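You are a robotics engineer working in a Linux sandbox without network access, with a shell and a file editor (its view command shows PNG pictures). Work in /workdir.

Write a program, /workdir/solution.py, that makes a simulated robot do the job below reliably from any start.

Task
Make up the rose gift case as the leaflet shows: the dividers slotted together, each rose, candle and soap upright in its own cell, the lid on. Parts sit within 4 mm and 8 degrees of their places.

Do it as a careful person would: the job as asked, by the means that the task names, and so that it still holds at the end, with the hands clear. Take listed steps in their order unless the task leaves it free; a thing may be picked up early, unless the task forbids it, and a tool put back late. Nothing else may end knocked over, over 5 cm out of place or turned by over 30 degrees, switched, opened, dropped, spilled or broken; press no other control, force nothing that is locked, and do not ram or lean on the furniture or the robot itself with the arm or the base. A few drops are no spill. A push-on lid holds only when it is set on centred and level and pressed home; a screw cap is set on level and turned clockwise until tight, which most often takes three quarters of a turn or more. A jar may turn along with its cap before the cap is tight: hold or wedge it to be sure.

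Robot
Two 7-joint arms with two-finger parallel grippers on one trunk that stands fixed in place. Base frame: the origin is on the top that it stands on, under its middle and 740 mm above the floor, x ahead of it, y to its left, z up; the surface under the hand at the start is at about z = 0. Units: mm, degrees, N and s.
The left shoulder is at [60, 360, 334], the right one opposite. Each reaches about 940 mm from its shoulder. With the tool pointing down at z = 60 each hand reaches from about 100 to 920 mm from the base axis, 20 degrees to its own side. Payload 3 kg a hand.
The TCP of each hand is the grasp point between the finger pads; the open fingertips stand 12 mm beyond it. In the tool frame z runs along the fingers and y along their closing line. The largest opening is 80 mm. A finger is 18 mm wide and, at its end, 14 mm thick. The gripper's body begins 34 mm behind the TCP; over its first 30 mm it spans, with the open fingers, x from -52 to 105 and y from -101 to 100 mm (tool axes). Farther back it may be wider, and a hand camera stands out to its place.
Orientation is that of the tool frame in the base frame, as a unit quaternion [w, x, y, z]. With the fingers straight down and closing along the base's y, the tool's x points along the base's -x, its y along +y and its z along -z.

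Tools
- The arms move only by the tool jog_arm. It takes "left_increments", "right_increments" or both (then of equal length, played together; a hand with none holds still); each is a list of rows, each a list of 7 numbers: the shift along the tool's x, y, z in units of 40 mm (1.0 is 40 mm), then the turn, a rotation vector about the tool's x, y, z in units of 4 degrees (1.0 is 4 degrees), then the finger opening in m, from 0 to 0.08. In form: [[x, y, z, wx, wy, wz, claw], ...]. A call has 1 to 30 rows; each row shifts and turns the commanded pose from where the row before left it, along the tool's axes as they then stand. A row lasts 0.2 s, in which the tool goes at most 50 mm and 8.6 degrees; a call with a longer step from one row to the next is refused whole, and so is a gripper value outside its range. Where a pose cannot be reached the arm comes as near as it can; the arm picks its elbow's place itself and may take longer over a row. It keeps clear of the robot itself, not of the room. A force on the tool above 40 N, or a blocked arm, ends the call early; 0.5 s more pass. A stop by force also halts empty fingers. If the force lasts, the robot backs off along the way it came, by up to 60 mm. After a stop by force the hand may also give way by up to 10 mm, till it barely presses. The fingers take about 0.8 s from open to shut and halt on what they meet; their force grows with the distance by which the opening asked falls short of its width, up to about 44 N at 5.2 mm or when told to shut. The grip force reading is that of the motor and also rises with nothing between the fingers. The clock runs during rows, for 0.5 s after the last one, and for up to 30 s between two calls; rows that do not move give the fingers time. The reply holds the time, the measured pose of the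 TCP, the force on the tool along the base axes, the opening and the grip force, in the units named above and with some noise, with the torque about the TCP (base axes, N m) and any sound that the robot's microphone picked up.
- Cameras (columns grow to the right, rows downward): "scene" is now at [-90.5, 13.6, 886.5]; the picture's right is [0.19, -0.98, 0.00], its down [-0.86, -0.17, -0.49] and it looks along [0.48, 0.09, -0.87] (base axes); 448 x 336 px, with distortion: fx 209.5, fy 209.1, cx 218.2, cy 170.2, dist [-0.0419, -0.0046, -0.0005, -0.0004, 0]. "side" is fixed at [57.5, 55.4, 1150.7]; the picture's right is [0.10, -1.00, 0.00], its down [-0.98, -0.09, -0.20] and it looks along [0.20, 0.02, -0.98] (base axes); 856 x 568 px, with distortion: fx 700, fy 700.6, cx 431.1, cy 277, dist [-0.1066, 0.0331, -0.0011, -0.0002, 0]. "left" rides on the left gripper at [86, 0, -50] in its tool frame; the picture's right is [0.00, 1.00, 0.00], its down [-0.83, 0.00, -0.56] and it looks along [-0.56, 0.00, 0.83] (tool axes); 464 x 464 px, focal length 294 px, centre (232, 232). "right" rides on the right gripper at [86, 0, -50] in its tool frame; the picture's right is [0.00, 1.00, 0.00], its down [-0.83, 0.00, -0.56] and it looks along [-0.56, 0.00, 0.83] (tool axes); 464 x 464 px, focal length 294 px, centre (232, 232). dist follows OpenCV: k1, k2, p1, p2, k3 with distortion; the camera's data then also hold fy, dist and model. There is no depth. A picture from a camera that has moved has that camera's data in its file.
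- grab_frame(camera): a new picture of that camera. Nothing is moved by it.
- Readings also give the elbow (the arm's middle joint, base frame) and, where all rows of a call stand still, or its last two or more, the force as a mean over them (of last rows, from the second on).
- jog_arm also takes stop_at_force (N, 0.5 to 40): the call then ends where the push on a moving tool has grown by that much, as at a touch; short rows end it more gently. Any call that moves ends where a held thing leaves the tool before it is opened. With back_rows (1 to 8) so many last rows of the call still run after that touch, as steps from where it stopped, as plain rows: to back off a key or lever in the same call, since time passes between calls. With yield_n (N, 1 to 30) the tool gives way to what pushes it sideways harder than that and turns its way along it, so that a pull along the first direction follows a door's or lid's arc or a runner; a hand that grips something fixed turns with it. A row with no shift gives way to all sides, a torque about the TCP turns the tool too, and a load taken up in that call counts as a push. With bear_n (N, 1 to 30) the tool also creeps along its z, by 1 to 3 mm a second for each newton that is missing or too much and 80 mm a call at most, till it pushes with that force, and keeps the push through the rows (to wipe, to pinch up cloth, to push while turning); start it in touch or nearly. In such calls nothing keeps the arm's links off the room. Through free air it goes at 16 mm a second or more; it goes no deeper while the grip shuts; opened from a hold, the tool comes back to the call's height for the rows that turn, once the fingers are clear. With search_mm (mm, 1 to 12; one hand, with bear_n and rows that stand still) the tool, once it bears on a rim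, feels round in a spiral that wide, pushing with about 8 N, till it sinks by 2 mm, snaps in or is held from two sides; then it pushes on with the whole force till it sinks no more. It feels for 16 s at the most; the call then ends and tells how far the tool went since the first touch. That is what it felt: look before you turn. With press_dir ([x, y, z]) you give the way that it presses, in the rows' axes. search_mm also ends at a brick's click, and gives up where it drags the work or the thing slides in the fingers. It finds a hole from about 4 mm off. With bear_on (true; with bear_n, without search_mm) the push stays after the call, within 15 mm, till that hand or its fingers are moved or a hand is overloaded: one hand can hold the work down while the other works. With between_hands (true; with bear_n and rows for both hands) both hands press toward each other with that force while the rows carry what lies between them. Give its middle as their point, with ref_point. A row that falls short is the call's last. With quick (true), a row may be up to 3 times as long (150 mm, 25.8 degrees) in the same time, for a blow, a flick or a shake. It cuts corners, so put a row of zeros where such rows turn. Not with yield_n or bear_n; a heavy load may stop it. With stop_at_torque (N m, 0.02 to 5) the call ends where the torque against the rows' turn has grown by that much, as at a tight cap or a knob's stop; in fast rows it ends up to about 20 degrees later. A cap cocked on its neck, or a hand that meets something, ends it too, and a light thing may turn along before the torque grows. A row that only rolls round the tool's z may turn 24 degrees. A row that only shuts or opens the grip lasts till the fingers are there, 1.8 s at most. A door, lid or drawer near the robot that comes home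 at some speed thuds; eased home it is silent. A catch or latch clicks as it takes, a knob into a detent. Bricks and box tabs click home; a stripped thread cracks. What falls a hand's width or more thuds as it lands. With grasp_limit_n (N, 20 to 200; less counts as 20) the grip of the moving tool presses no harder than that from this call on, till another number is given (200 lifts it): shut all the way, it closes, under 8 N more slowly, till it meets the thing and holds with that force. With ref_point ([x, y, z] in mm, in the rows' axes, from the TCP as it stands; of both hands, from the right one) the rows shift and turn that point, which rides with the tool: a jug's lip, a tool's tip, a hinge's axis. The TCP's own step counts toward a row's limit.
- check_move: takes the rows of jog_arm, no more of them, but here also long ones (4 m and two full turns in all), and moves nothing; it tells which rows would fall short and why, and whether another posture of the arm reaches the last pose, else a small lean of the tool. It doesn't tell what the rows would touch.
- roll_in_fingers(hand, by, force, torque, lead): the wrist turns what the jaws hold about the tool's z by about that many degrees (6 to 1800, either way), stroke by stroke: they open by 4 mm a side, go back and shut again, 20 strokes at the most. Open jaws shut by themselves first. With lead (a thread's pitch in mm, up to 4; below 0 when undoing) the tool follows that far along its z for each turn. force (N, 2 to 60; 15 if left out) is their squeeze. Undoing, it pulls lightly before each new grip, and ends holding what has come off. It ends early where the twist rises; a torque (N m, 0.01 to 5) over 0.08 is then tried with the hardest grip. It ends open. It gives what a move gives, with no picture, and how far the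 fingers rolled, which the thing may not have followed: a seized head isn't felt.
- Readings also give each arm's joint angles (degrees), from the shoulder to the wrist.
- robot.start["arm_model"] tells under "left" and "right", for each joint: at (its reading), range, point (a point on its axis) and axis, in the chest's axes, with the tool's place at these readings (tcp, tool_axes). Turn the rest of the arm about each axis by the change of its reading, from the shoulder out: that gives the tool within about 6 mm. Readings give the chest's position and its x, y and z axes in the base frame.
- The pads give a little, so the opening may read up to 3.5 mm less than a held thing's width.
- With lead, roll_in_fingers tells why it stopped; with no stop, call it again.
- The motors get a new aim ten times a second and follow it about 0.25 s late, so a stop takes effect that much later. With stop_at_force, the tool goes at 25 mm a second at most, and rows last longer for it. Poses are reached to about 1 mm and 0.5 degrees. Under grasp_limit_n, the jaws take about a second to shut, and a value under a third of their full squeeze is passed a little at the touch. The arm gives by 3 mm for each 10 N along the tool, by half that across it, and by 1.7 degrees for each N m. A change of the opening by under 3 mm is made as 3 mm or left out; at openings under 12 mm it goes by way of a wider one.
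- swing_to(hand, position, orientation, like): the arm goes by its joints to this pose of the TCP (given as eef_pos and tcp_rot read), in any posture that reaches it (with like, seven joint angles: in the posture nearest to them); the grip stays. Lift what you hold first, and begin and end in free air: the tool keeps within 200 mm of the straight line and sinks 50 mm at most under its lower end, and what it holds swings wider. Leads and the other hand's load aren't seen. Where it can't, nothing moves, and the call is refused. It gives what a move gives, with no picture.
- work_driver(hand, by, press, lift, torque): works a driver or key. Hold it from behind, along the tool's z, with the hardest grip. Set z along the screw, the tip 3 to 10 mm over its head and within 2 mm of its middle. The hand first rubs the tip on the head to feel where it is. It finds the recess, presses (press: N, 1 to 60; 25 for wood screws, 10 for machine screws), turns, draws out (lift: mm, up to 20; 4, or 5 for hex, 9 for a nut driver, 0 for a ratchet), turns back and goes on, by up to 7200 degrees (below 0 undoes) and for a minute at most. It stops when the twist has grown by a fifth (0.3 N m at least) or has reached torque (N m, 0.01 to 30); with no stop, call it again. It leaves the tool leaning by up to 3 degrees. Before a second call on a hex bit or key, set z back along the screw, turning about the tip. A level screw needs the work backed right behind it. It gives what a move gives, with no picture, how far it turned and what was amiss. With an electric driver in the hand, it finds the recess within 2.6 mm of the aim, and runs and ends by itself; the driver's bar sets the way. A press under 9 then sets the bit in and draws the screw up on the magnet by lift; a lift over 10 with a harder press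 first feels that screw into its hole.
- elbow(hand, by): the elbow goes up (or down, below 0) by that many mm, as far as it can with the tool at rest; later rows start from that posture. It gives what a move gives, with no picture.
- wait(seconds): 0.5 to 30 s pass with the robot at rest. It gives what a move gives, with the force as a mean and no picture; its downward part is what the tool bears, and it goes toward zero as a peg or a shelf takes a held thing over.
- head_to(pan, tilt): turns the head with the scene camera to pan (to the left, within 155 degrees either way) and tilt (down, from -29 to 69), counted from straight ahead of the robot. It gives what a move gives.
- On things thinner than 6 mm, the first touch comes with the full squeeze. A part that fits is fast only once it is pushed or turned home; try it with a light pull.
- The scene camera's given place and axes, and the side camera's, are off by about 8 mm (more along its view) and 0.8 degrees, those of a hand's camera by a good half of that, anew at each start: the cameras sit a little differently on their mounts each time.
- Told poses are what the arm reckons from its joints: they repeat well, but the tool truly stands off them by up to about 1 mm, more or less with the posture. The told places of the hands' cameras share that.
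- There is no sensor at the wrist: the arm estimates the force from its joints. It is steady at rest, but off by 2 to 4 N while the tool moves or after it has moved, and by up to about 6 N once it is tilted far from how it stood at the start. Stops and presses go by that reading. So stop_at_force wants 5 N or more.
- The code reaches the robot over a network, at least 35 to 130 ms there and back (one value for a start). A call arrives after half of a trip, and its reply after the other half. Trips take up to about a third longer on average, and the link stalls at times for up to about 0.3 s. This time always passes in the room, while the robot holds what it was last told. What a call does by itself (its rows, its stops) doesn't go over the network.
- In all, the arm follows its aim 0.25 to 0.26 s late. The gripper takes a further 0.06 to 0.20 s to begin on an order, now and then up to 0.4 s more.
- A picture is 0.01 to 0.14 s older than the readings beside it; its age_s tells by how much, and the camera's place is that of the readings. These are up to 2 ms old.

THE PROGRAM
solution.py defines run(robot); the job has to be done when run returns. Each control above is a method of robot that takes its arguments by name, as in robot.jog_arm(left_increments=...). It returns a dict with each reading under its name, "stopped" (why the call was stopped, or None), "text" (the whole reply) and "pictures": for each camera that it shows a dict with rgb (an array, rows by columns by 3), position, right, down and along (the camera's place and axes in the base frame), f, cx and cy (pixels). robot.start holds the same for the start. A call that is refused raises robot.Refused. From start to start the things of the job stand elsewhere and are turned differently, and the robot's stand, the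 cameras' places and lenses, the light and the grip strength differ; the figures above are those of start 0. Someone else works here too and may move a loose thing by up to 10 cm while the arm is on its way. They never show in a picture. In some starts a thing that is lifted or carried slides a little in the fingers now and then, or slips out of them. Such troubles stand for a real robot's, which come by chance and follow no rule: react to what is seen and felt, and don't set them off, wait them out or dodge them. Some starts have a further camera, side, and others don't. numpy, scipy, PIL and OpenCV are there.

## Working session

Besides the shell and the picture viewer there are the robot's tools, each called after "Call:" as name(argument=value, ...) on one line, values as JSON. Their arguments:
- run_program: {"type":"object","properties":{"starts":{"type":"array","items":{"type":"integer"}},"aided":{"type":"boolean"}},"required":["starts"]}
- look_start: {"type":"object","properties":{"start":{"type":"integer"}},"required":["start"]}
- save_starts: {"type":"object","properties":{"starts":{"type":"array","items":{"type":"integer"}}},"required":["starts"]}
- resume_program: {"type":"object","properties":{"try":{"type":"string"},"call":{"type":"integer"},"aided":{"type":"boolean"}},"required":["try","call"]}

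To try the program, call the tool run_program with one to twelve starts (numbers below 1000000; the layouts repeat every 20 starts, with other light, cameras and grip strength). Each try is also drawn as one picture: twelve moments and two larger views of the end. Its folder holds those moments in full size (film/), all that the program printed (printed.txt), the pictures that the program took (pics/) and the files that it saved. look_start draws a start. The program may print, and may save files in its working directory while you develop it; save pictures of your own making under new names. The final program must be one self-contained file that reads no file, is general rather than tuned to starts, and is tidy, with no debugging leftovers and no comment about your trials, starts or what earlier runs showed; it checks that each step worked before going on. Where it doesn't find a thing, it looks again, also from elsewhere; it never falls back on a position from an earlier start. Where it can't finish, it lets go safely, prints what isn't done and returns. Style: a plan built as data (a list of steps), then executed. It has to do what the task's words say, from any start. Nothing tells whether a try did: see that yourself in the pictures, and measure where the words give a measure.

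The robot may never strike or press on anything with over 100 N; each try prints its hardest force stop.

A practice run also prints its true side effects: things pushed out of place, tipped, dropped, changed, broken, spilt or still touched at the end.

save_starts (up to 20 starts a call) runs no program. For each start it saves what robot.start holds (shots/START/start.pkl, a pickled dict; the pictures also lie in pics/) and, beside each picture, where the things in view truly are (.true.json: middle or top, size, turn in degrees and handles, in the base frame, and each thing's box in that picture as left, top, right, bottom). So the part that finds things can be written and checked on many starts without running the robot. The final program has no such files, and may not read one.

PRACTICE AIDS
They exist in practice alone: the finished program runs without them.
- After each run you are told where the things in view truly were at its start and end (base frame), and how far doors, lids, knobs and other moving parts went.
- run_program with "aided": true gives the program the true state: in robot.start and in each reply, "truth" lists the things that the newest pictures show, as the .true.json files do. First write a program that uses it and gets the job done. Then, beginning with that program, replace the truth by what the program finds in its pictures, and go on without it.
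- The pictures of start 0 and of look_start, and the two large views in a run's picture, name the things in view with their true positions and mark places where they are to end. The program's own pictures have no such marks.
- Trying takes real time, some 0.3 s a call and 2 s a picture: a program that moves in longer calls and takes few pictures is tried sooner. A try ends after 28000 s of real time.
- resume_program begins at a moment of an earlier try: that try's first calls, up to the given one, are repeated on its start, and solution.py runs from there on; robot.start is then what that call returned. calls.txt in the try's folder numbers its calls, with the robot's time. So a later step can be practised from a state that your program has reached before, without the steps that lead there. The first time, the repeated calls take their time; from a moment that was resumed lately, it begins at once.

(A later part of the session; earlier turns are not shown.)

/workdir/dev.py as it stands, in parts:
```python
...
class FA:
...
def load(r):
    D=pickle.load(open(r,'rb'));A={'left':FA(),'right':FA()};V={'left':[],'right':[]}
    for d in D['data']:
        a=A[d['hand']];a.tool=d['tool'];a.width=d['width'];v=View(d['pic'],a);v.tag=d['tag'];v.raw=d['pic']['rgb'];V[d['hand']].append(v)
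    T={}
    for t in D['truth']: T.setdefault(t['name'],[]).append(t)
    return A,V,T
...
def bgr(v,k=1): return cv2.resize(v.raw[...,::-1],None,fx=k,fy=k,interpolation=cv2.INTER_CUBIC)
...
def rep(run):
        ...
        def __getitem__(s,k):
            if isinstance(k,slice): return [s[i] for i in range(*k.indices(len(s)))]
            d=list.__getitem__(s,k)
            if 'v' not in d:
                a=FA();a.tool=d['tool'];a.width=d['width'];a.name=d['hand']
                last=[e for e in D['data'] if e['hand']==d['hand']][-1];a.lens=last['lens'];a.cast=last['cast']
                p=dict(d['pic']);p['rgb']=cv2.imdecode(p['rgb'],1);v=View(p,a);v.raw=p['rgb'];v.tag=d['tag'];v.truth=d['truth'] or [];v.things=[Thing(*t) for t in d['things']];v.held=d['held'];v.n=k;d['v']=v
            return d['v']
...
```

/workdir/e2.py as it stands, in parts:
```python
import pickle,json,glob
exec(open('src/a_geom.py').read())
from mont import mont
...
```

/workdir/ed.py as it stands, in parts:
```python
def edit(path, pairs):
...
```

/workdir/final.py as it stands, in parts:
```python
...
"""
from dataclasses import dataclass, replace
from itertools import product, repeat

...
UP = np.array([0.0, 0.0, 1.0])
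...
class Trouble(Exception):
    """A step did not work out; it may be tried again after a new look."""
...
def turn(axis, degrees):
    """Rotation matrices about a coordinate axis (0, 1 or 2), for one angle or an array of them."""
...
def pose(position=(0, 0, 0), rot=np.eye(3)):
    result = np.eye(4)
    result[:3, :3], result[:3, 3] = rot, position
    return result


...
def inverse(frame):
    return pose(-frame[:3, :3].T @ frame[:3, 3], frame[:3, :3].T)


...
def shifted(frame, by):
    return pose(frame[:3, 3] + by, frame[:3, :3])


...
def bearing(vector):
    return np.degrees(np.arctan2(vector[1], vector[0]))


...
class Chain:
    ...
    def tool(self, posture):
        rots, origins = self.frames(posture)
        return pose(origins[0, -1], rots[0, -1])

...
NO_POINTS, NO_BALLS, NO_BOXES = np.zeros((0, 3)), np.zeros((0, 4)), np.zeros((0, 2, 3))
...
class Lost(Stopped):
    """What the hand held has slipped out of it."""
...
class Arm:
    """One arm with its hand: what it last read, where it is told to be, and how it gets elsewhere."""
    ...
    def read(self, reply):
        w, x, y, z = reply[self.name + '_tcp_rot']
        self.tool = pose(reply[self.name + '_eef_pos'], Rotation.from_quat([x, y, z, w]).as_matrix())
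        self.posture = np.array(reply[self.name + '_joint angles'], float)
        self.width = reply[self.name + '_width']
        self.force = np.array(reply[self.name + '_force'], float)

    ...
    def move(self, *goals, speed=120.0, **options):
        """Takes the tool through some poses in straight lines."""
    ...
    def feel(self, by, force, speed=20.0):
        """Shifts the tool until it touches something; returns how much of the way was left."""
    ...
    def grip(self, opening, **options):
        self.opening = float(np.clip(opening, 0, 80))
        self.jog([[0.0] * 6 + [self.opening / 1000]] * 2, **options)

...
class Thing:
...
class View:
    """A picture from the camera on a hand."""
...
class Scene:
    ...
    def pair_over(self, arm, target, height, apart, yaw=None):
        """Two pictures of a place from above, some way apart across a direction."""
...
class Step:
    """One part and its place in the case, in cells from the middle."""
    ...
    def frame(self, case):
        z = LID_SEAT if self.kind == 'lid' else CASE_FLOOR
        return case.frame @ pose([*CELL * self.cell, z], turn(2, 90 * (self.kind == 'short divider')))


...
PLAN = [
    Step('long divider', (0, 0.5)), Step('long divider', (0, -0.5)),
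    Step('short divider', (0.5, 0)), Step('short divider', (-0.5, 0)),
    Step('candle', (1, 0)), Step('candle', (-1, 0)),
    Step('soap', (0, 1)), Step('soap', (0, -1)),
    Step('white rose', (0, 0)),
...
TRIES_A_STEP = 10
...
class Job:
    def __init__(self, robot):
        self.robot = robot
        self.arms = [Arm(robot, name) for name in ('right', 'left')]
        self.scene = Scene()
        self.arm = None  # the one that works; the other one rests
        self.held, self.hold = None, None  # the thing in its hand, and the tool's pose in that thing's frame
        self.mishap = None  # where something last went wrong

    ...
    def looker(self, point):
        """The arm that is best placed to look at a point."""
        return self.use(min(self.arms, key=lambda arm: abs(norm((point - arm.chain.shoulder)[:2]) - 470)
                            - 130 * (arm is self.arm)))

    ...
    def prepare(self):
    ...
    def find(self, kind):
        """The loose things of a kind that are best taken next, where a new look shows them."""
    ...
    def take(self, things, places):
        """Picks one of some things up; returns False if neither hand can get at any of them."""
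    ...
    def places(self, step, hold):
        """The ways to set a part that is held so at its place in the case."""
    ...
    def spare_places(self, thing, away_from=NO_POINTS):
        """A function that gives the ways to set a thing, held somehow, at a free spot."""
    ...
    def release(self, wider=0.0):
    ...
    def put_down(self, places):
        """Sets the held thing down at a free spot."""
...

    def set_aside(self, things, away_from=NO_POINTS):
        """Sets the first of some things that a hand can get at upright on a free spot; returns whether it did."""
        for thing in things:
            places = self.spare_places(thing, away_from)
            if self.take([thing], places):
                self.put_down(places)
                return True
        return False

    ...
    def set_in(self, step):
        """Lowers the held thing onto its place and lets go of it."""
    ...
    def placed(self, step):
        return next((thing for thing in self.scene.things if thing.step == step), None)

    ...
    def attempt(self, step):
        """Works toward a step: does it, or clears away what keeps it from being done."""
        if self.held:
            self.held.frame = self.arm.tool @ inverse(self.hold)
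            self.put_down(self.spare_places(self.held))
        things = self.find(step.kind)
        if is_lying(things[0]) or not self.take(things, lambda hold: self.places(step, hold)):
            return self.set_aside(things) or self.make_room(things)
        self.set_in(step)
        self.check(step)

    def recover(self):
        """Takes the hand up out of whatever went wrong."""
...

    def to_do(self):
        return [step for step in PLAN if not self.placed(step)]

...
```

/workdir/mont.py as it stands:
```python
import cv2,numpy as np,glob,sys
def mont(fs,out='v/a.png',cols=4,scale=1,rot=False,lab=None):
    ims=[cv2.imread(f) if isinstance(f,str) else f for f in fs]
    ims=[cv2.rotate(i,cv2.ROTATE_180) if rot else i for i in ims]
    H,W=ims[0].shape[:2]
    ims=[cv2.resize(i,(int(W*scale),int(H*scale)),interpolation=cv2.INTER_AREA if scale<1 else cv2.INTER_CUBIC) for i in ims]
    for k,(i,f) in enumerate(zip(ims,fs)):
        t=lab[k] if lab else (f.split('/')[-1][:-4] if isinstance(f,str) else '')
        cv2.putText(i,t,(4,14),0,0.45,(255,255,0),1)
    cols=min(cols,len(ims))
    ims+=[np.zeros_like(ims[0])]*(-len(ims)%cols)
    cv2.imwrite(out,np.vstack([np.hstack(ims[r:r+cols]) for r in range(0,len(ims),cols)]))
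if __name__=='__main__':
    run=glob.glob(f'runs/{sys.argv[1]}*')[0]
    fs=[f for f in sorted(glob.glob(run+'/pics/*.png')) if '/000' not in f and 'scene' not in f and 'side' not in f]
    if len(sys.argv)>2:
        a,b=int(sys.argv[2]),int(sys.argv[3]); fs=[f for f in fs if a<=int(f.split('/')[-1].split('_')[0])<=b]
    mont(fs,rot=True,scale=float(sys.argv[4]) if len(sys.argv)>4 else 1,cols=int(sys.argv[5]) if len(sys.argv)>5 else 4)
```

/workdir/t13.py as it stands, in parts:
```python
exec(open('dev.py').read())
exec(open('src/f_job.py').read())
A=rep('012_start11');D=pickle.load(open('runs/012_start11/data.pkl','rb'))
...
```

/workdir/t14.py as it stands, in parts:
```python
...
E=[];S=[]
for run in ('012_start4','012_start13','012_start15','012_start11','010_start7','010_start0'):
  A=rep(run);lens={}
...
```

```bash
cd /workdir && python3 - <<'E'
exec(open('dev.py').read())
A=rep('012_start13')
for t in A[3].truth+A[12].truth: print(t)
E
```

```text
{'name': 'gift case', 'centre': [234.0, 5.0, 16.0], 'size': [208.0, 190.0, 31.0], 'yaw': 104.0, 'tilt': 0, 'foot_top_z': [0.0, 31.0]}
{'name': 'long divider', 'centre': [165.0, 296.0, 21.0], 'size': [186.0, 3.0, 26.0], 'yaw': -89.0, 'tilt': 0, 'foot_top_z': [8.0, 34.0]}
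{'name': 'short divider', 'centre': [174.0, -301.0, 21.0], 'size': [168.0, 3.0, 26.0], 'yaw': -86.0, 'tilt': 0, 'foot_top_z': [8.0, 34.0]}
{'name': 'long divider', 'centre': [205.0, 297.0, 21.0], 'size': [186.0, 3.0, 26.0], 'yaw': -89.0, 'tilt': 0, 'foot_top_z': [8.0, 34.0]}
{'name': 'short divider', 'centre': [214.0, -299.0, 21.0], 'size': [168.0, 3.0, 26.0], 'yaw': -86.0, 'tilt': 0, 'foot_top_z': [8.0, 34.0]}
{'name': 'votive candle', 'centre': [269.0, -217.0, 28.0], 'size': [38.0, 37.0, 40.0], 'yaw': -86.0, 'tilt': 0, 'foot_top_z': [8.0, 48.0]}
{'name': 'votive candle', 'centre': [260.0, -297.0, 28.0], 'size': [38.0, 37.0, 40.0], 'yaw': -60.0, 'tilt': 0, 'foot_top_z': [8.0, 48.0]}
{'name': 'rose bloom', 'centre': [280.0, -372.0, 29.0], 'size': [41.0, 40.0, 42.0], 'yaw': -86.0, 'tilt': 0, 'foot_top_z': [8.0, 50.0]}
{'name': 'rose bloom', 'centre': [329.0, -134.0, 18.0], 'size': [41.0, 40.0, 42.0], 'yaw': -174.0, 'tilt': 78, 'foot_top_z': [-6.0, 42.0]}
{'name': 'rose bloom', 'centre': [339.0, -271.0, 29.0], 'size': [41.0, 40.0, 42.0], 'yaw': 52.0, 'tilt': 0, 'foot_top_z': [8.0, 50.0]}
{'name': 'rose bloom', 'centre': [355.0, -440.0, 18.0], 'size': [41.0, 40.0, 42.0], 'yaw': 1.0, 'tilt': 78, 'foot_top_z': [-13.0, 48.0]}
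{'name': 'round soap', 'centre': [414.0, -206.0, 27.0], 'size': [41.0, 40.0, 38.0], 'yaw': -86.0, 'tilt': 0, 'foot_top_z': [8.0, 46.0]}
{'name': 'round soap', 'centre': [464.0, -283.0, 24.0], 'size': [41.0, 40.0, 38.0], 'yaw': -91.0, 'tilt': 22, 'foot_top_z': [-1.0, 50.0]}
{'name': 'rose bloom', 'centre': [346.0, -348.0, 29.0], 'size': [41.0, 40.0, 42.0], 'yaw': -128.0, 'tilt': 0, 'foot_top_z': [8.0, 50.0]}
{'name': 'clear case lid', 'centre': [375.0, 386.0, 47.0], 'size': [206.0, 188.0, 80.0], 'yaw': 53.0, 'tilt': 4, 'foot_top_z': [0.0, 94.0]}
{'name': 'gift case trimmings board', 'centre': [304.0, -292.0, 9.0], 'size': [240.0, 300.0, 17.0], 'yaw': -86.0, 'tilt': 0, 'foot_top_z': [0.0, 17.0]}
{'name': 'gift case', 'centre': [234.0, 5.0, 16.0], 'size': [208.0, 190.0, 31.0], 'yaw': 104.0, 'tilt': 0, 'foot_top_z': [0.0, 31.0]}
{'name': 'long divider', 'centre': [165.0, 296.0, 21.0], 'size': [186.0, 3.0, 26.0], 'yaw': -89.0, 'tilt': 0, 'foot_top_z': [8.0, 34.0]}
{'name': 'short divider', 'centre': [174.0, -301.0, 21.0], 'size': [168.0, 3.0, 26.0], 'yaw': -86.0, 'tilt': 0, 'foot_top_z': [8.0, 34.0]}
{'name': 'long divider', 'centre': [205.0, 297.0, 21.0], 'size': [186.0, 3.0, 26.0], 'yaw': -89.0, 'tilt': 0, 'foot_top_z': [8.0, 34.0]}
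{'name': 'short divider', 'centre': [214.0, -299.0, 21.0], 'size': [168.0, 3.0, 26.0], 'yaw': -86.0, 'tilt': 0, 'foot_top_z': [8.0, 34.0]}
{'name': 'votive candle', 'centre': [269.0, -217.0, 28.0], 'size': [38.0, 37.0, 40.0], 'yaw': -86.0, 'tilt': 0, 'foot_top_z': [8.0, 48.0]}
{'name': 'votive candle', 'centre': [260.0, -297.0, 28.0], 'size': [38.0, 37.0, 40.0], 'yaw': -60.0, 'tilt': 0, 'foot_top_z': [8.0, 48.0]}
{'name': 'rose bloom', 'centre': [280.0, -372.0, 29.0], 'size': [41.0, 40.0, 42.0], 'yaw': -86.0, 'tilt': 0, 'foot_top_z': [8.0, 50.0]}
{'name': 'rose bloom', 'centre': [329.0, -134.0, 18.0], 'size': [41.0, 40.0, 42.0], 'yaw': -174.0, 'tilt': 78, 'foot_top_z': [-6.0, 42.0]}
{'name': 'rose bloom', 'centre': [339.0, -271.0, 29.0], 'size': [41.0, 40.0, 42.0], 'yaw': 52.0, 'tilt': 0, 'foot_top_z': [8.0, 50.0]}
{'name': 'rose bloom', 'centre': [355.0, -440.0, 18.0], 'size': [41.0, 40.0, 42.0], 'yaw': 1.0, 'tilt': 78, 'foot_top_z': [-13.0, 48.0]}
{'name': 'round soap', 'centre': [414.0, -206.0, 27.0], 'size': [41.0, 40.0, 38.0], 'yaw': -86.0, 'tilt': 0, 'foot_top_z': [8.0, 46.0]}
{'name': 'round soap', 'centre': [464.0, -283.0, 24.0], 'size': [41.0, 40.0, 38.0], 'yaw': -91.0, 'tilt': 22, 'foot_top_z': [-1.0, 50.0]}
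{'name': 'rose bloom', 'centre': [346.0, -348.0, 29.0], 'size': [41.0, 40.0, 42.0], 'yaw': -128.0, 'tilt': 0, 'foot_top_z': [8.0, 50.0]}
{'name': 'clear case lid', 'centre': [375.0, 386.0, 47.0], 'size': [206.0, 188.0, 80.0], 'yaw': 53.0, 'tilt': 4, 'foot_top_z': [0.0, 94.0]}
{'name': 'gift case parts board', 'centre': [295.0, 298.0, 9.0], 'size': [240.0, 300.0, 17.0], 'yaw': -89.0, 'tilt': 0, 'foot_top_z': [0.0, 17.0]}
```

View /workdir/runs/012_start13/film.png

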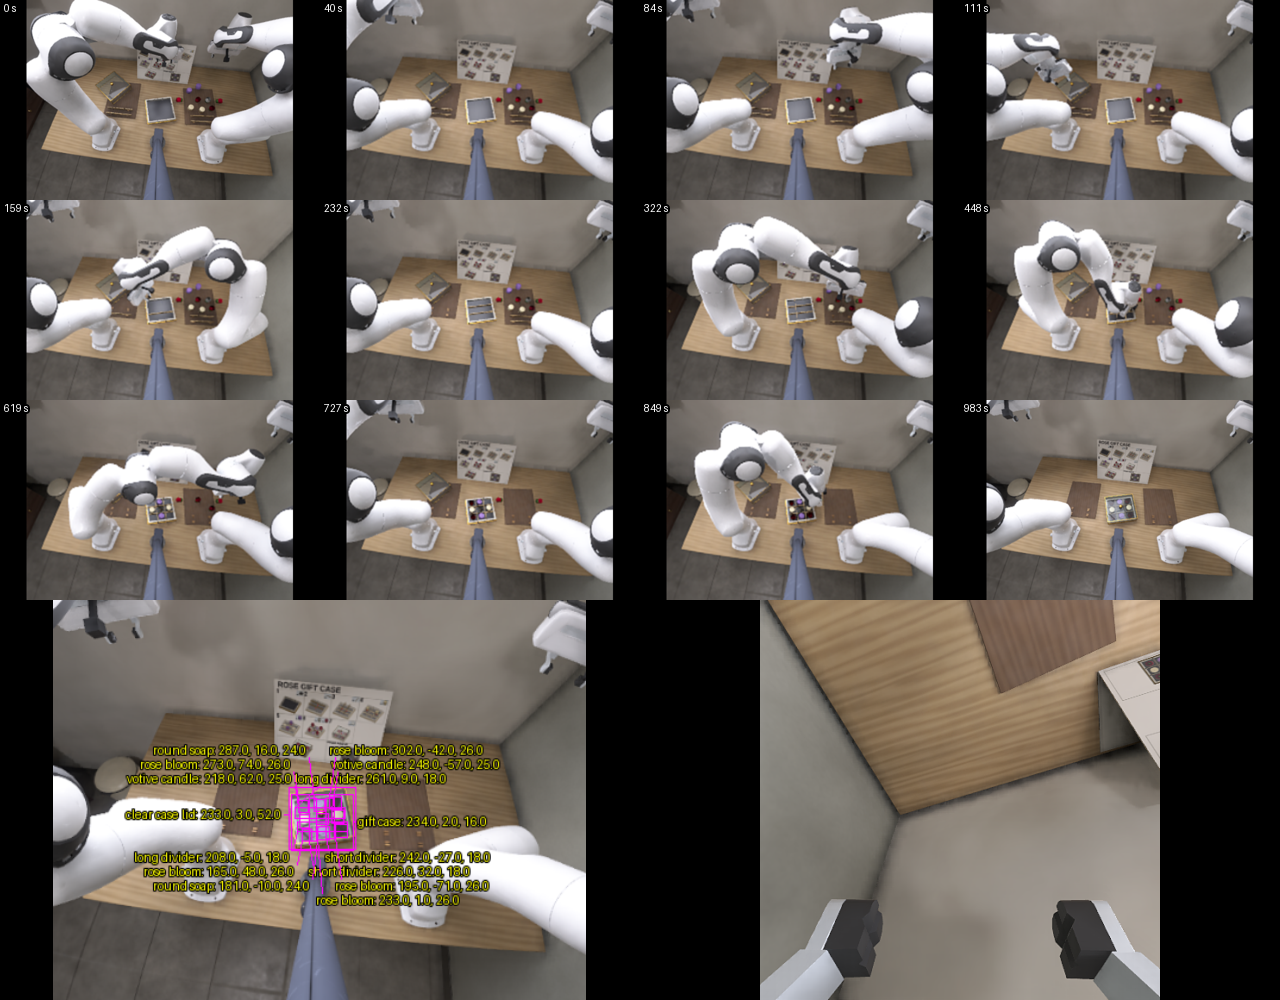

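```bash
cd /workdir && cat > /tmp/e.py <<'E'
exec(open('ed.py').read())
edit('src/a_geom.py',[("from dataclasses import dataclass, replace\n","from contextlib import suppress\nfrom dataclasses import dataclass, replace\n")])
edit('src/f_job.py',[
("""        if self.held:
            self.held.frame = self.arm.tool @ inverse(self.hold)
            self.put_down(self.spare_places(self.held))
        things = self.find(step.kind)
""","""        self.empty_hand()
        things = self.find(step.kind)
"""),
("""    def set_aside(self, things, away_from=NO_POINTS):""","""    def empty_hand(self):
        if self.held:
            self.held.frame = self.arm.tool @ inverse(self.hold)
            self.put_down(self.spare_places(self.held))

    def let_go(self):
        \"\"\"Lowers the held thing where it is until it rests on something, and opens the hand.\"\"\"
        if self.held:
            self.arm.feel(-self.arm.tool[2, 3] * UP, 8)
            self.release()

    def set_aside(self, things, away_from=NO_POINTS):"""),
(("    def to_do(self):",None),'''    def tries(self, what, action, *arguments):
        """Does something and returns whether it went through; if not, says why and backs out of it."""
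        try:
            action(*arguments)
            return True
        except (Trouble, self.robot.Refused) as trouble:
            print(f'{what}: {trouble}')
            LOG('TROUBLE', trouble)
            with suppress(Trouble, self.robot.Refused):
                self.recover()
            return False

    def to_do(self):
        return [step for step in PLAN if not self.placed(step)]

    def work(self):
        if not any(self.tries('first look', self.prepare) for _ in range(3)):
            return
        tries = dict.fromkeys(PLAN, 0)
        while self.to_do() and tries[self.to_do()[0]] < TRIES_A_STEP:
            step = self.to_do()[0]
            tries[step] += 1
            LOG('=====', step)
            self.tries(step, self.attempt, step)

    def finish(self):
        """Leaves the hands empty and clear of the work."""
        if not self.tries('putting down', self.empty_hand):
            self.tries('letting go', self.let_go)
        self.tries('going to rest', self.rest, self.arm)


def run(robot):
    job = Job(robot)
    job.work()
    job.finish()
    print('Not done: ' + ', '.join(map(str, job.to_do())) if job.to_do() else 'The gift case is made up.')
'''),
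("        self.arm = None  # the one that works; the other one rests\n","        self.arm = self.arms[0]  # the one that works; the other one rests\n"),
])
E
python3 /tmp/e.py
cat > src/z_dev.py <<'E'

import pickle, time, traceback, base64, zlib
np.set_printoptions(linewidth=250, suppress=True, precision=1)
_LOG = open('log.txt', 'w'); _DATA = []; _STATES = []; _STATE = dict(n=0, truth=None, t=0, call=0)
def LOG(*a):
    print(*[round(float(x), 2) if isinstance(x, (float, np.floating)) else x for x in a], file=_LOG, flush=True)
def SNAP(arm, tag):
    _STATE['tag'] = tag; return arm.look()
class Spy:
    def __init__(s, r): s._r = r; s.start = r.start; s.Refused = r.Refused
    def __getattr__(s, n):
        f = getattr(s._r, n)
        def g(**k):
            try: o = f(**k)
            except Exception as e:
                LOG('  ##', n, 'REFUSED', e); raise
            _STATE['call'] += 1
            h = k.get('hand') or ('left' if 'left_increments' in k else 'right')
            if o.get('truth'): _STATE['truth'] = o['truth']
            if n == 'check_move':
                if 'short' in o['text']: LOG('  ##', n, o['text'][:150])
            elif n not in ('grab_frame', 'wait'):
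                LOG('  ##', _STATE['call'], n[:5], h[0], o['time_s'], np.array(o[h + '_eef_pos']), np.round(o[h + '_joint angles']).astype(int), len(k.get(h + '_increments', [])), 'F', np.array(o[h + '_force']), 'w', o[h + '_width'], o['stopped'] or '', o['text'][o['text'].find('sound'):][:60] if 'sound' in o['text'] else '')
            return o
        return g
def _plain(t): return (t.kind, t.frame.copy(), t.step and (t.step.kind, t.step.cell))
_look = Arm.look
def look(self):
    _STATE['truth'] = None
    v = _look(self); tag = _STATE.pop('tag', None) or '/'.join(f.name for f in traceback.extract_stack()[-7:-1] if f.name not in ('run', 'views_of', 'go_look', '<listcomp>', 'tries', 'work', 'attempt_'))
    job = _STATE['job']; v.number = len(_DATA)
    _DATA.append(dict(tag=tag, hand=self.name, pic=v.picture, tool=v.tool, width=v.width, lens=self.lens.copy(), cast=self.cast.copy(), truth=_STATE['truth'],
                      things=[_plain(t) for t in job.scene.things], held=job.held and (job.held.kind, job.hold.copy())))
    LOG('  pic', v.number, tag)
    return v
Arm.look = look
_vinit = View.__init__
def vinit(self, picture, arm): self.picture = picture; _vinit(self, picture, arm)
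View.__init__ = vinit
_ARM = ('neighbour', 'load', 'lens', 'cast', 'aim', 'opening', 'tool', 'posture', 'width')
def _dump(job):
    s = job.scene
    return dict(call=_STATE['call'], pic=len(_DATA), things=[_plain(t) for t in s.things], room=s.room.copy(), mat=s.mat.astype('f2'), wood=s.wood.astype('f2'),
                arms=[{k: np.copy(getattr(a, k)) for k in _ARM} for a in job.arms], arm=job.arms.index(job.arm), mishap=job.mishap,
                held=job.held and _plain(job.held), hold=job.hold, start={k: v for k, v in job.robot.start.items() if k not in ('pictures', 'truth', 'text')})
def _restore(job, d):
    s = job.scene; mk = lambda t: Thing(t[0], t[1], t[2] and Step(*t[2]))
    s.things = [mk(t) for t in d['things']]; s.room = d['room']; s.mat = d['mat'].astype('f4'); s.wood = d['wood'].astype('f4')
    for a, e in zip(job.arms, d['arms']):
        for k in _ARM: setattr(a, k, e[k] if e[k].ndim else float(e[k]))
    job.arm = job.arms[d['arm']]; job.mishap = d['mishap']; job.held = d['held'] and mk(d['held']); job.hold = d['hold']
def MARK(job, tag=''):
    _STATES.append(_dump(job)); LOG('  state', len(_STATES) - 1, 'call', _STATE['call'], tag)
_attempt = Job.attempt
def attempt_(self, step): MARK(self); return _attempt(self, step)
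Job.attempt = attempt_
RESUME = None
_jinit = Job.__init__
def jinit(self, robot):
    _STATE['job'] = self
    if RESUME:
        d = pickle.loads(zlib.decompress(base64.b64decode(RESUME))); robot.start = d['start']; _STATE['call'] = d['call']
    _jinit(self, robot)
    if RESUME: _restore(self, d); self.prepare = lambda: None
Job.__init__ = jinit
MAIN = run
def run(robot):
    t0 = time.process_time(); spy = Spy(robot)
    try: MAIN(spy)
    except BaseException:
        LOG(traceback.format_exc()); print(traceback.format_exc()[-600:])
    finally:
        LOG('cpu', time.process_time() - t0)
        for d in _DATA:
            p = dict(d['pic']); p['rgb'] = cv2.imencode('.png', np.asarray(p['rgb']))[1]; d['pic'] = p
        pickle.dump(dict(data=_DATA, states=_STATES, start={k: v for k, v in spy.start.items() if k != 'pictures'}), open('data.pkl', 'wb'))
E
cat > build.sh <<'E'
# sh build.sh [experiment.py] [RUN STATE]
cd /workdir; cat src/a_geom.py src/b_motion.py src/c_parts.py src/d_vision.py src/e_scene.py src/f_job.py > final.py; cat final.py src/z_dev.py $1 > solution.py
if [ -n "$2" ]; then python3 - $2 $3 <<'P'
import pickle,zlib,base64,sys
d=pickle.load(open(f'runs/{sys.argv[1]}/data.pkl','rb'))['states'][int(sys.argv[2])]
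open('solution.py','a').write('\nRESUME=%r\n'%base64.b64encode(zlib.compress(pickle.dumps(d))).decode());print('call',d['call'])
P
fi
python3 -c "import ast;ast.parse(open('solution.py').read())"
E
sed -n '/    def prepare/,/    def is_missing/p' src/f_job.py
```

```text
    def prepare(self):
        scene, surveys = self.scene, []
        for arm in self.arms:
            arm.move(shifted(arm.aim, [min(0, 520 - arm.aim[0, 3]), 0, max(0, 330 - arm.aim[2, 3])]), speed=200)
            self.other(arm).neighbour = arm.body()
        for arm in self.arms[::-1]:
            surveys.append(scene.survey(self.use(arm)))
            scene.calibrate(arm, surveys[-1])
            scene.note_ground(surveys[-1])
        scene.note_room()
        scene.note_leaflet(sum(surveys, []))
        for views in surveys:
            scene.update(views)
        LOG(scene.room[:, 1], [(thing.kind, *thing.middle().round().tolist(), round(tilt_of(thing.frame))) for thing in scene.things])

    def is_missing(self, kind):
```

```bash
cd /workdir && mkdir -p x && cat > x/drop.py <<'E'

_INJ = dict(f=None)
_jog = Arm.jog
def jog(self, rows, **o):
    f = _INJ['f']
    if f is not None and _INJ.get('on') and len(rows) > 3 and f < 1:
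        n = int(f * len(rows)); wide = min(80, self.width + 10); _INJ['f'] = None
        rows = rows[:n] + [r[:6] + [wide / 1000] for r in rows[n:n + 3]] + [[0.] * 6 + [wide / 1000]] * 2
        _jog(self, rows); self.aim = self.tool; self.grip(0); LOG('INJECTED at', self.tool[:3, 3], f)
        raise Lost('injected drop')
    return _jog(self, rows, **o)
Arm.jog = jog
_carry = Job.carry_to
def carry_to(self, options):
    _INJ['on'] = True
    try: o = _carry(self, options)
    finally: _INJ['on'] = False
    if _INJ['f'] is not None:
        _INJ['f'] = None; a = self.arm
        a.move(shifted(a.aim, _INJ.get('off', np.zeros(3))) @ pose(rot=turn(1, _INJ.get('tip', 0))))
        a.grip(a.width + 10); a.grip(0); LOG('INJECTED at hover', _INJ.get('off'))
        raise Lost('injected drop')
    return o
Job.carry_to = carry_to
def _rng(robot): return np.random.default_rng(int(abs(robot.start['left_eef_pos'][0] * 10 + robot.start['right_eef_pos'][1] * 1000)))
E
cat > x/a.py <<'E'

def MAIN(robot):
    job = Job(robot); job.prepare(); rng = _rng(robot); sc = job.scene
    def one(step):
        things = job.find(step.kind)
        if not job.take(things, lambda hold: job.places(step, hold)): raise Trouble('no pick')
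        _INJ['f'] = rng.uniform(0.05, 1.1); _INJ['off'] = rng.normal(0, 4, 3) * (1, 1, 0)
        job.set_in(step)
    for step in [PLAN[0], PLAN[2], PLAN[1], PLAN[3], PLAN[-1]]:
        LOG('=====', step); _INJ['f'] = None
        job.tries(step, one, step); MARK(job, 'dropped')
        def looks():
            arm = job.looker(job.mishap)
            sc.pair_over(arm, job.mishap, 280, 150)
            sc.pair_over(arm, job.mishap, 190, 150, 90 + bearing(job.mishap - arm.chain.shoulder))
        if job.mishap is not None: job.tries('look', looks)
        if job.held: job.tries('down', job.empty_hand)
E
cat x/drop.py x/a.py > x/cur.py; sh build.sh x/cur.py
```

```text
(no output)
```

Call:
run_program(starts=[0,3,6,7], aided=true)

```text
start 0: the program ran to its end; ended at 329 s after 270 calls; force stops 0; side effects: none; picture: runs/013_start0/film.png
truly, at the start (base frame, mm): gift case middle [346.0, 92.0, 16.0], turned 98.0 degrees; long divider middle [228.0, 427.0, 21.0], turned -93.0 degrees; short divider middle [209.0, -179.0, 21.0], turned -96.0 degrees; long divider middle [268.0, 424.0, 21.0], turned -93.0 degrees; short divider middle [248.0, -184.0, 21.0], turned -96.0 degrees; votive candle middle [316.0, -112.0, 28.0], turned -96.0 degrees; votive candle middle [308.0, -190.0, 28.0], turned -96.0 degrees; rose bloom middle [285.0, -278.0, 29.0], turned -172.0 degrees; rose bloom middle [384.0, -99.0, 29.0], turned 162.0 degrees; rose bloom middle [410.0, -184.0, 29.0], turned 94.0 degrees; rose bloom middle [385.0, -310.0, 29.0], turned 15.0 degrees; round soap middle [457.0, -111.0, 27.0], turned -83.0 degrees; round soap middle [478.0, -176.0, 27.0], turned -25.0 degrees; rose bloom middle [510.0, -308.0, 18.0], turned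 123.0 degrees; clear case lid middle [444.0, 492.0, 47.0], turned -118.0 degrees; gift case leaflet middle [635.0, 113.0, 133.0], turned -92.0 degrees
truly, at the end (base frame, mm): gift case middle [346.0, 91.0, 16.0], turned 97.0 degrees; long divider middle [228.0, 427.0, 21.0], turned -93.0 degrees; short divider middle [237.0, -135.0, 21.0], turned -76.0 degrees; long divider middle [266.0, 219.0, 26.0], turned -97.0 degrees; short divider middle [306.0, -82.0, 21.0], turned -130.0 degrees; votive candle middle [316.0, -112.0, 28.0], turned -96.0 degrees; votive candle middle [308.0, -190.0, 28.0], turned -96.0 degrees; rose bloom middle [285.0, -278.0, 29.0], turned -172.0 degrees; rose bloom middle [384.0, -99.0, 29.0], turned 162.0 degrees; rose bloom middle [410.0, -184.0, 29.0], turned 94.0 degrees; rose bloom middle [385.0, -310.0, 29.0], turned 15.0 degrees; round soap middle [457.0, -111.0, 27.0], turned -83.0 degrees; round soap middle [478.0, -176.0, 27.0], turned -25.0 degrees; rose bloom middle [510.0, -308.0, 18.0], turned 123.0 degrees; clear case lid middle [373.0, 307.0, 57.0], turned 171.0 degrees; gift case parts board middle [358.0, 419.0, 9.0], turned -93.0 degrees
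long divider at (0, 0.5): injected drop
short divider at (0.5, 0): injected drop
long divider at (0, -0.5): the long divider is not where it was
short divider at (-0.5, 0): injected drop
lid: injected drop

start 3: the program ran to its end; ended at 411 s after 331 calls; force stops 0; side effects: none; picture: runs/013_start3/film.png
truly, at the start (base frame, mm): gift case middle [309.0, -58.0, 16.0], turned -61.0 degrees; long divider middle [205.0, 216.0, 21.0], turned -79.0 degrees; short divider middle [220.0, -395.0, 21.0], turned -89.0 degrees; long divider middle [244.0, 223.0, 21.0], turned -79.0 degrees; short divider middle [260.0, -394.0, 21.0], turned -89.0 degrees; votive candle middle [296.0, -312.0, 28.0], turned -75.0 degrees; votive candle middle [320.0, -393.0, 28.0], turned -89.0 degrees; rose bloom middle [306.0, -500.0, 29.0], turned 78.0 degrees; rose bloom middle [392.0, -314.0, 29.0], turned -89.0 degrees; rose bloom middle [393.0, -392.0, 29.0], turned -89.0 degrees; rose bloom middle [394.0, -470.0, 29.0], turned -89.0 degrees; round soap middle [458.0, -333.0, 27.0], turned -11.0 degrees; round soap middle [466.0, -391.0, 27.0], turned -89.0 degrees; rose bloom middle [467.0, -469.0, 29.0], turned -89.0 degrees; clear case lid middle [372.0, 263.0, 48.0], turned -89.0 degrees; gift case leaflet middle [620.0, -75.0, 133.0], turned -90.0 degrees
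truly, at the end (base frame, mm): gift case middle [309.0, -58.0, 16.0], turned -61.0 degrees; long divider middle [285.0, -68.0, 20.0], turned -51.0 degrees; short divider middle [332.0, -93.0, 22.0], turned -142.0 degrees; long divider middle [297.0, -27.0, 25.0], turned 168.0 degrees; short divider middle [300.0, -71.0, 22.0], turned -141.0 degrees; votive candle middle [296.0, -312.0, 28.0], turned -75.0 degrees; votive candle middle [320.0, -393.0, 28.0], turned -89.0 degrees; rose bloom middle [306.0, -500.0, 29.0], turned 78.0 degrees; rose bloom middle [392.0, -314.0, 29.0], turned -89.0 degrees; rose bloom middle [393.0, -392.0, 29.0], turned -89.0 degrees; rose bloom middle [395.0, -470.0, 29.0], turned -89.0 degrees; round soap middle [458.0, -333.0, 27.0], turned -11.0 degrees; round soap middle [466.0, -391.0, 27.0], turned -89.0 degrees; rose bloom middle [468.0, -469.0, 29.0], turned -89.0 degrees; clear case lid middle [332.0, 65.0, 64.0], turned -66.0 degrees; gift case parts board middle [332.0, 240.0, 9.0], turned -79.0 degrees
long divider at (0, 0.5): injected drop
short divider at (0.5, 0): injected drop
long divider at (0, -0.5): injected drop
short divider at (-0.5, 0): injected drop
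lid: injected drop

start 6: the program ran to its end; ended at 332 s after 270 calls; force stops 0; side effects: none; picture: runs/013_start6/film.png
truly, at the start (base frame, mm): gift case middle [313.0, 50.0, 16.0], turned -4.0 degrees; long divider middle [213.0, 325.0, 21.0], turned -83.0 degrees; short divider middle [227.0, -225.0, 21.0], turned -91.0 degrees; long divider middle [253.0, 330.0, 21.0], turned -83.0 degrees; short divider middle [267.0, -225.0, 21.0], turned -91.0 degrees; votive candle middle [328.0, -148.0, 28.0], turned -91.0 degrees; votive candle middle [305.0, -227.0, 28.0], turned 162.0 degrees; rose bloom middle [343.0, -321.0, 29.0], turned 88.0 degrees; rose bloom middle [401.0, -149.0, 29.0], turned -91.0 degrees; rose bloom middle [426.0, -243.0, 29.0], turned -156.0 degrees; rose bloom middle [399.0, -305.0, 29.0], turned -91.0 degrees; round soap middle [472.0, -108.0, 27.0], turned -44.0 degrees; round soap middle [502.0, -247.0, 27.0], turned -10.0 degrees; rose bloom middle [477.0, -340.0, 29.0], turned 46.0 degrees; clear case lid middle [419.0, 441.0, 46.0], turned 78.0 degrees; gift case leaflet middle [627.0, 14.0, 133.0], turned -90.0 degrees
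truly, at the end (base frame, mm): gift case middle [313.0, 50.0, 16.0], turned -4.0 degrees; long divider middle [213.0, 325.0, 21.0], turned -83.0 degrees; short divider middle [364.0, 43.0, 22.0], turned -102.0 degrees; long divider middle [307.0, 95.0, 20.0], turned -8.0 degrees; short divider middle [266.0, -225.0, 21.0], turned -91.0 degrees; votive candle middle [327.0, -148.0, 28.0], turned -91.0 degrees; votive candle middle [304.0, -226.0, 28.0], turned 162.0 degrees; rose bloom middle [342.0, -321.0, 29.0], turned 88.0 degrees; rose bloom middle [400.0, -149.0, 29.0], turned -91.0 degrees; rose bloom middle [425.0, -243.0, 29.0], turned -156.0 degrees; rose bloom middle [398.0, -305.0, 29.0], turned -91.0 degrees; round soap middle [472.0, -108.0, 27.0], turned -44.0 degrees; round soap middle [501.0, -247.0, 27.0], turned -11.0 degrees; rose bloom middle [476.0, -341.0, 29.0], turned 46.0 degrees; clear case lid middle [407.0, 400.0, 48.0], turned 71.0 degrees; gift case parts board middle [342.0, 340.0, 9.0], turned -83.0 degrees
long divider at (0, 0.5): injected drop
short divider at (0.5, 0): injected drop
long divider at (0, -0.5): injected drop
short divider at (-0.5, 0): injected drop
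lid: injected drop

start 7: the program ran to its end; ended at 354 s after 288 calls; force stops 0; side effects: none; picture: runs/013_start7/film.png
truly, at the start (base frame, mm): gift case middle [389.0, -7.0, 16.0], turned 6.0 degrees; long divider middle [207.0, 243.0, 21.0], turned -87.0 degrees; short divider middle [223.0, -278.0, 21.0], turned -91.0 degrees; long divider middle [247.0, 245.0, 21.0], turned -87.0 degrees; short divider middle [263.0, -279.0, 21.0], turned -91.0 degrees; votive candle middle [317.0, -170.0, 28.0], turned 113.0 degrees; votive candle middle [311.0, -259.0, 28.0], turned -115.0 degrees; rose bloom middle [310.0, -346.0, 29.0], turned 145.0 degrees; rose bloom middle [398.0, -204.0, 29.0], turned -91.0 degrees; rose bloom middle [394.0, -268.0, 29.0], turned 23.0 degrees; rose bloom middle [383.0, -399.0, 29.0], turned 3.0 degrees; round soap middle [484.0, -176.0, 27.0], turned 142.0 degrees; round soap middle [469.0, -284.0, 27.0], turned -91.0 degrees; rose bloom middle [466.0, -346.0, 29.0], turned -29.0 degrees; clear case lid middle [387.0, 253.0, 48.0], turned -87.0 degrees; gift case leaflet middle [624.0, 6.0, 133.0], turned -90.0 degrees
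truly, at the end (base frame, mm): gift case middle [389.0, -7.0, 16.0], turned 6.0 degrees; long divider middle [171.0, 237.0, 6.0], turned -81.0 degrees; short divider middle [223.0, -278.0, 21.0], turned -91.0 degrees; long divider middle [282.0, 104.0, 2.0], turned 179.0 degrees; short divider middle [355.0, -34.0, 33.0], turned -84.0 degrees; votive candle middle [317.0, -170.0, 28.0], turned 113.0 degrees; votive candle middle [311.0, -259.0, 28.0], turned -115.0 degrees; rose bloom middle [310.0, -346.0, 29.0], turned 145.0 degrees; rose bloom middle [397.0, -204.0, 29.0], turned -91.0 degrees; rose bloom middle [394.0, -268.0, 29.0], turned 23.0 degrees; rose bloom middle [383.0, -399.0, 29.0], turned 3.0 degrees; round soap middle [484.0, -176.0, 27.0], turned 142.0 degrees; round soap middle [469.0, -284.0, 27.0], turned -91.0 degrees; rose bloom middle [466.0, -346.0, 29.0], turned -29.0 degrees; clear case lid middle [394.0, 149.0, 64.0], turned -113.0 degrees; gift case parts board middle [337.0, 250.0, 9.0], turned -87.0 degrees
long divider at (0, 0.5): injected drop
short divider at (0.5, 0): injected drop
long divider at (0, -0.5): injected drop
short divider at (-0.5, 0): injected drop
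lid: injected drop
```

```bash
cd /workdir; for s in 0 3 6 7; do grep -e INJ -e TROUB runs/013_start$s/log.txt | grep -v injected; done; python3 - <<'E'
exec(open('dev.py').read())
ims=[]
for s in (0,3,6,7):
    A=rep(f'013_start{s}');ks=[k for k in range(len(A)) if 'looks' in list.__getitem__(A,k)['tag']]
    print(s,ks)
    for k in ks[2::4]:
        im=bgr(A[k]).copy();cv2.putText(im,f'{s}:{k}',(5,20),0,.7,(0,255,0),2);ims.append(cv2.resize(im,(380,380),interpolation=cv2.INTER_AREA))
mont(ims,cols=5)
E
```

```text
INJECTED at [313.4 116.8  89. ] 0.58
INJECTED at [315.1  10.7  91.5] 0.43
TROUBLE the long divider is not where it was
INJECTED at [256.3 -86.5  92.2] 0.22
INJECTED at [385.4 253.1 143. ] 0.44
INJECTED at [292.5 -87.9  93.4] 0.91
INJECTED at hover [-0.9 -7.6 -0. ]
INJECTED at [331.2 -33.5 128. ] 0.73
INJECTED at hover [ 6.7  6.3 -0. ]
INJECTED at [323.7  15.6 143.9] 0.51
INJECTED at [305.3 171.1  92. ] 0.1
INJECTED at [257.5 -61.   90.8] 0.31
INJECTED at [375.2  73.3  88.2] 0.87
INJECTED at [344.3  60.5  84.4] 0.91
INJECTED at [392.2 344.2 139.5] 0.08
INJECTED at [232.1 167.8 126.9] 0.06
INJECTED at [ 298.1 -161.   122.7] 0.12
INJECTED at [314.6  40.6 127.3] 0.46
INJECTED at [355.2  34.   91.7] 0.87
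INJECTED at [388.9 102.  141.3] 0.37
0 [19, 20, 21, 22, 26, 27, 28, 29, 40, 41, 42, 43, 47, 48, 49, 50, 54, 55, 56, 57]
3 [19, 20, 21, 22, 26, 27, 28, 29, 41, 42, 43, 44, 56, 57, 58, 59, 63, 64, 65, 66]
6 [19, 20, 21, 22, 26, 27, 28, 29, 38, 39, 40, 41, 45, 46, 47, 48, 52, 53, 54, 55]
7 [19, 20, 21, 22, 26, 27, 28, 29, 41, 42, 43, 44, 48, 49, 50, 51, 55, 56, 57, 58]
```

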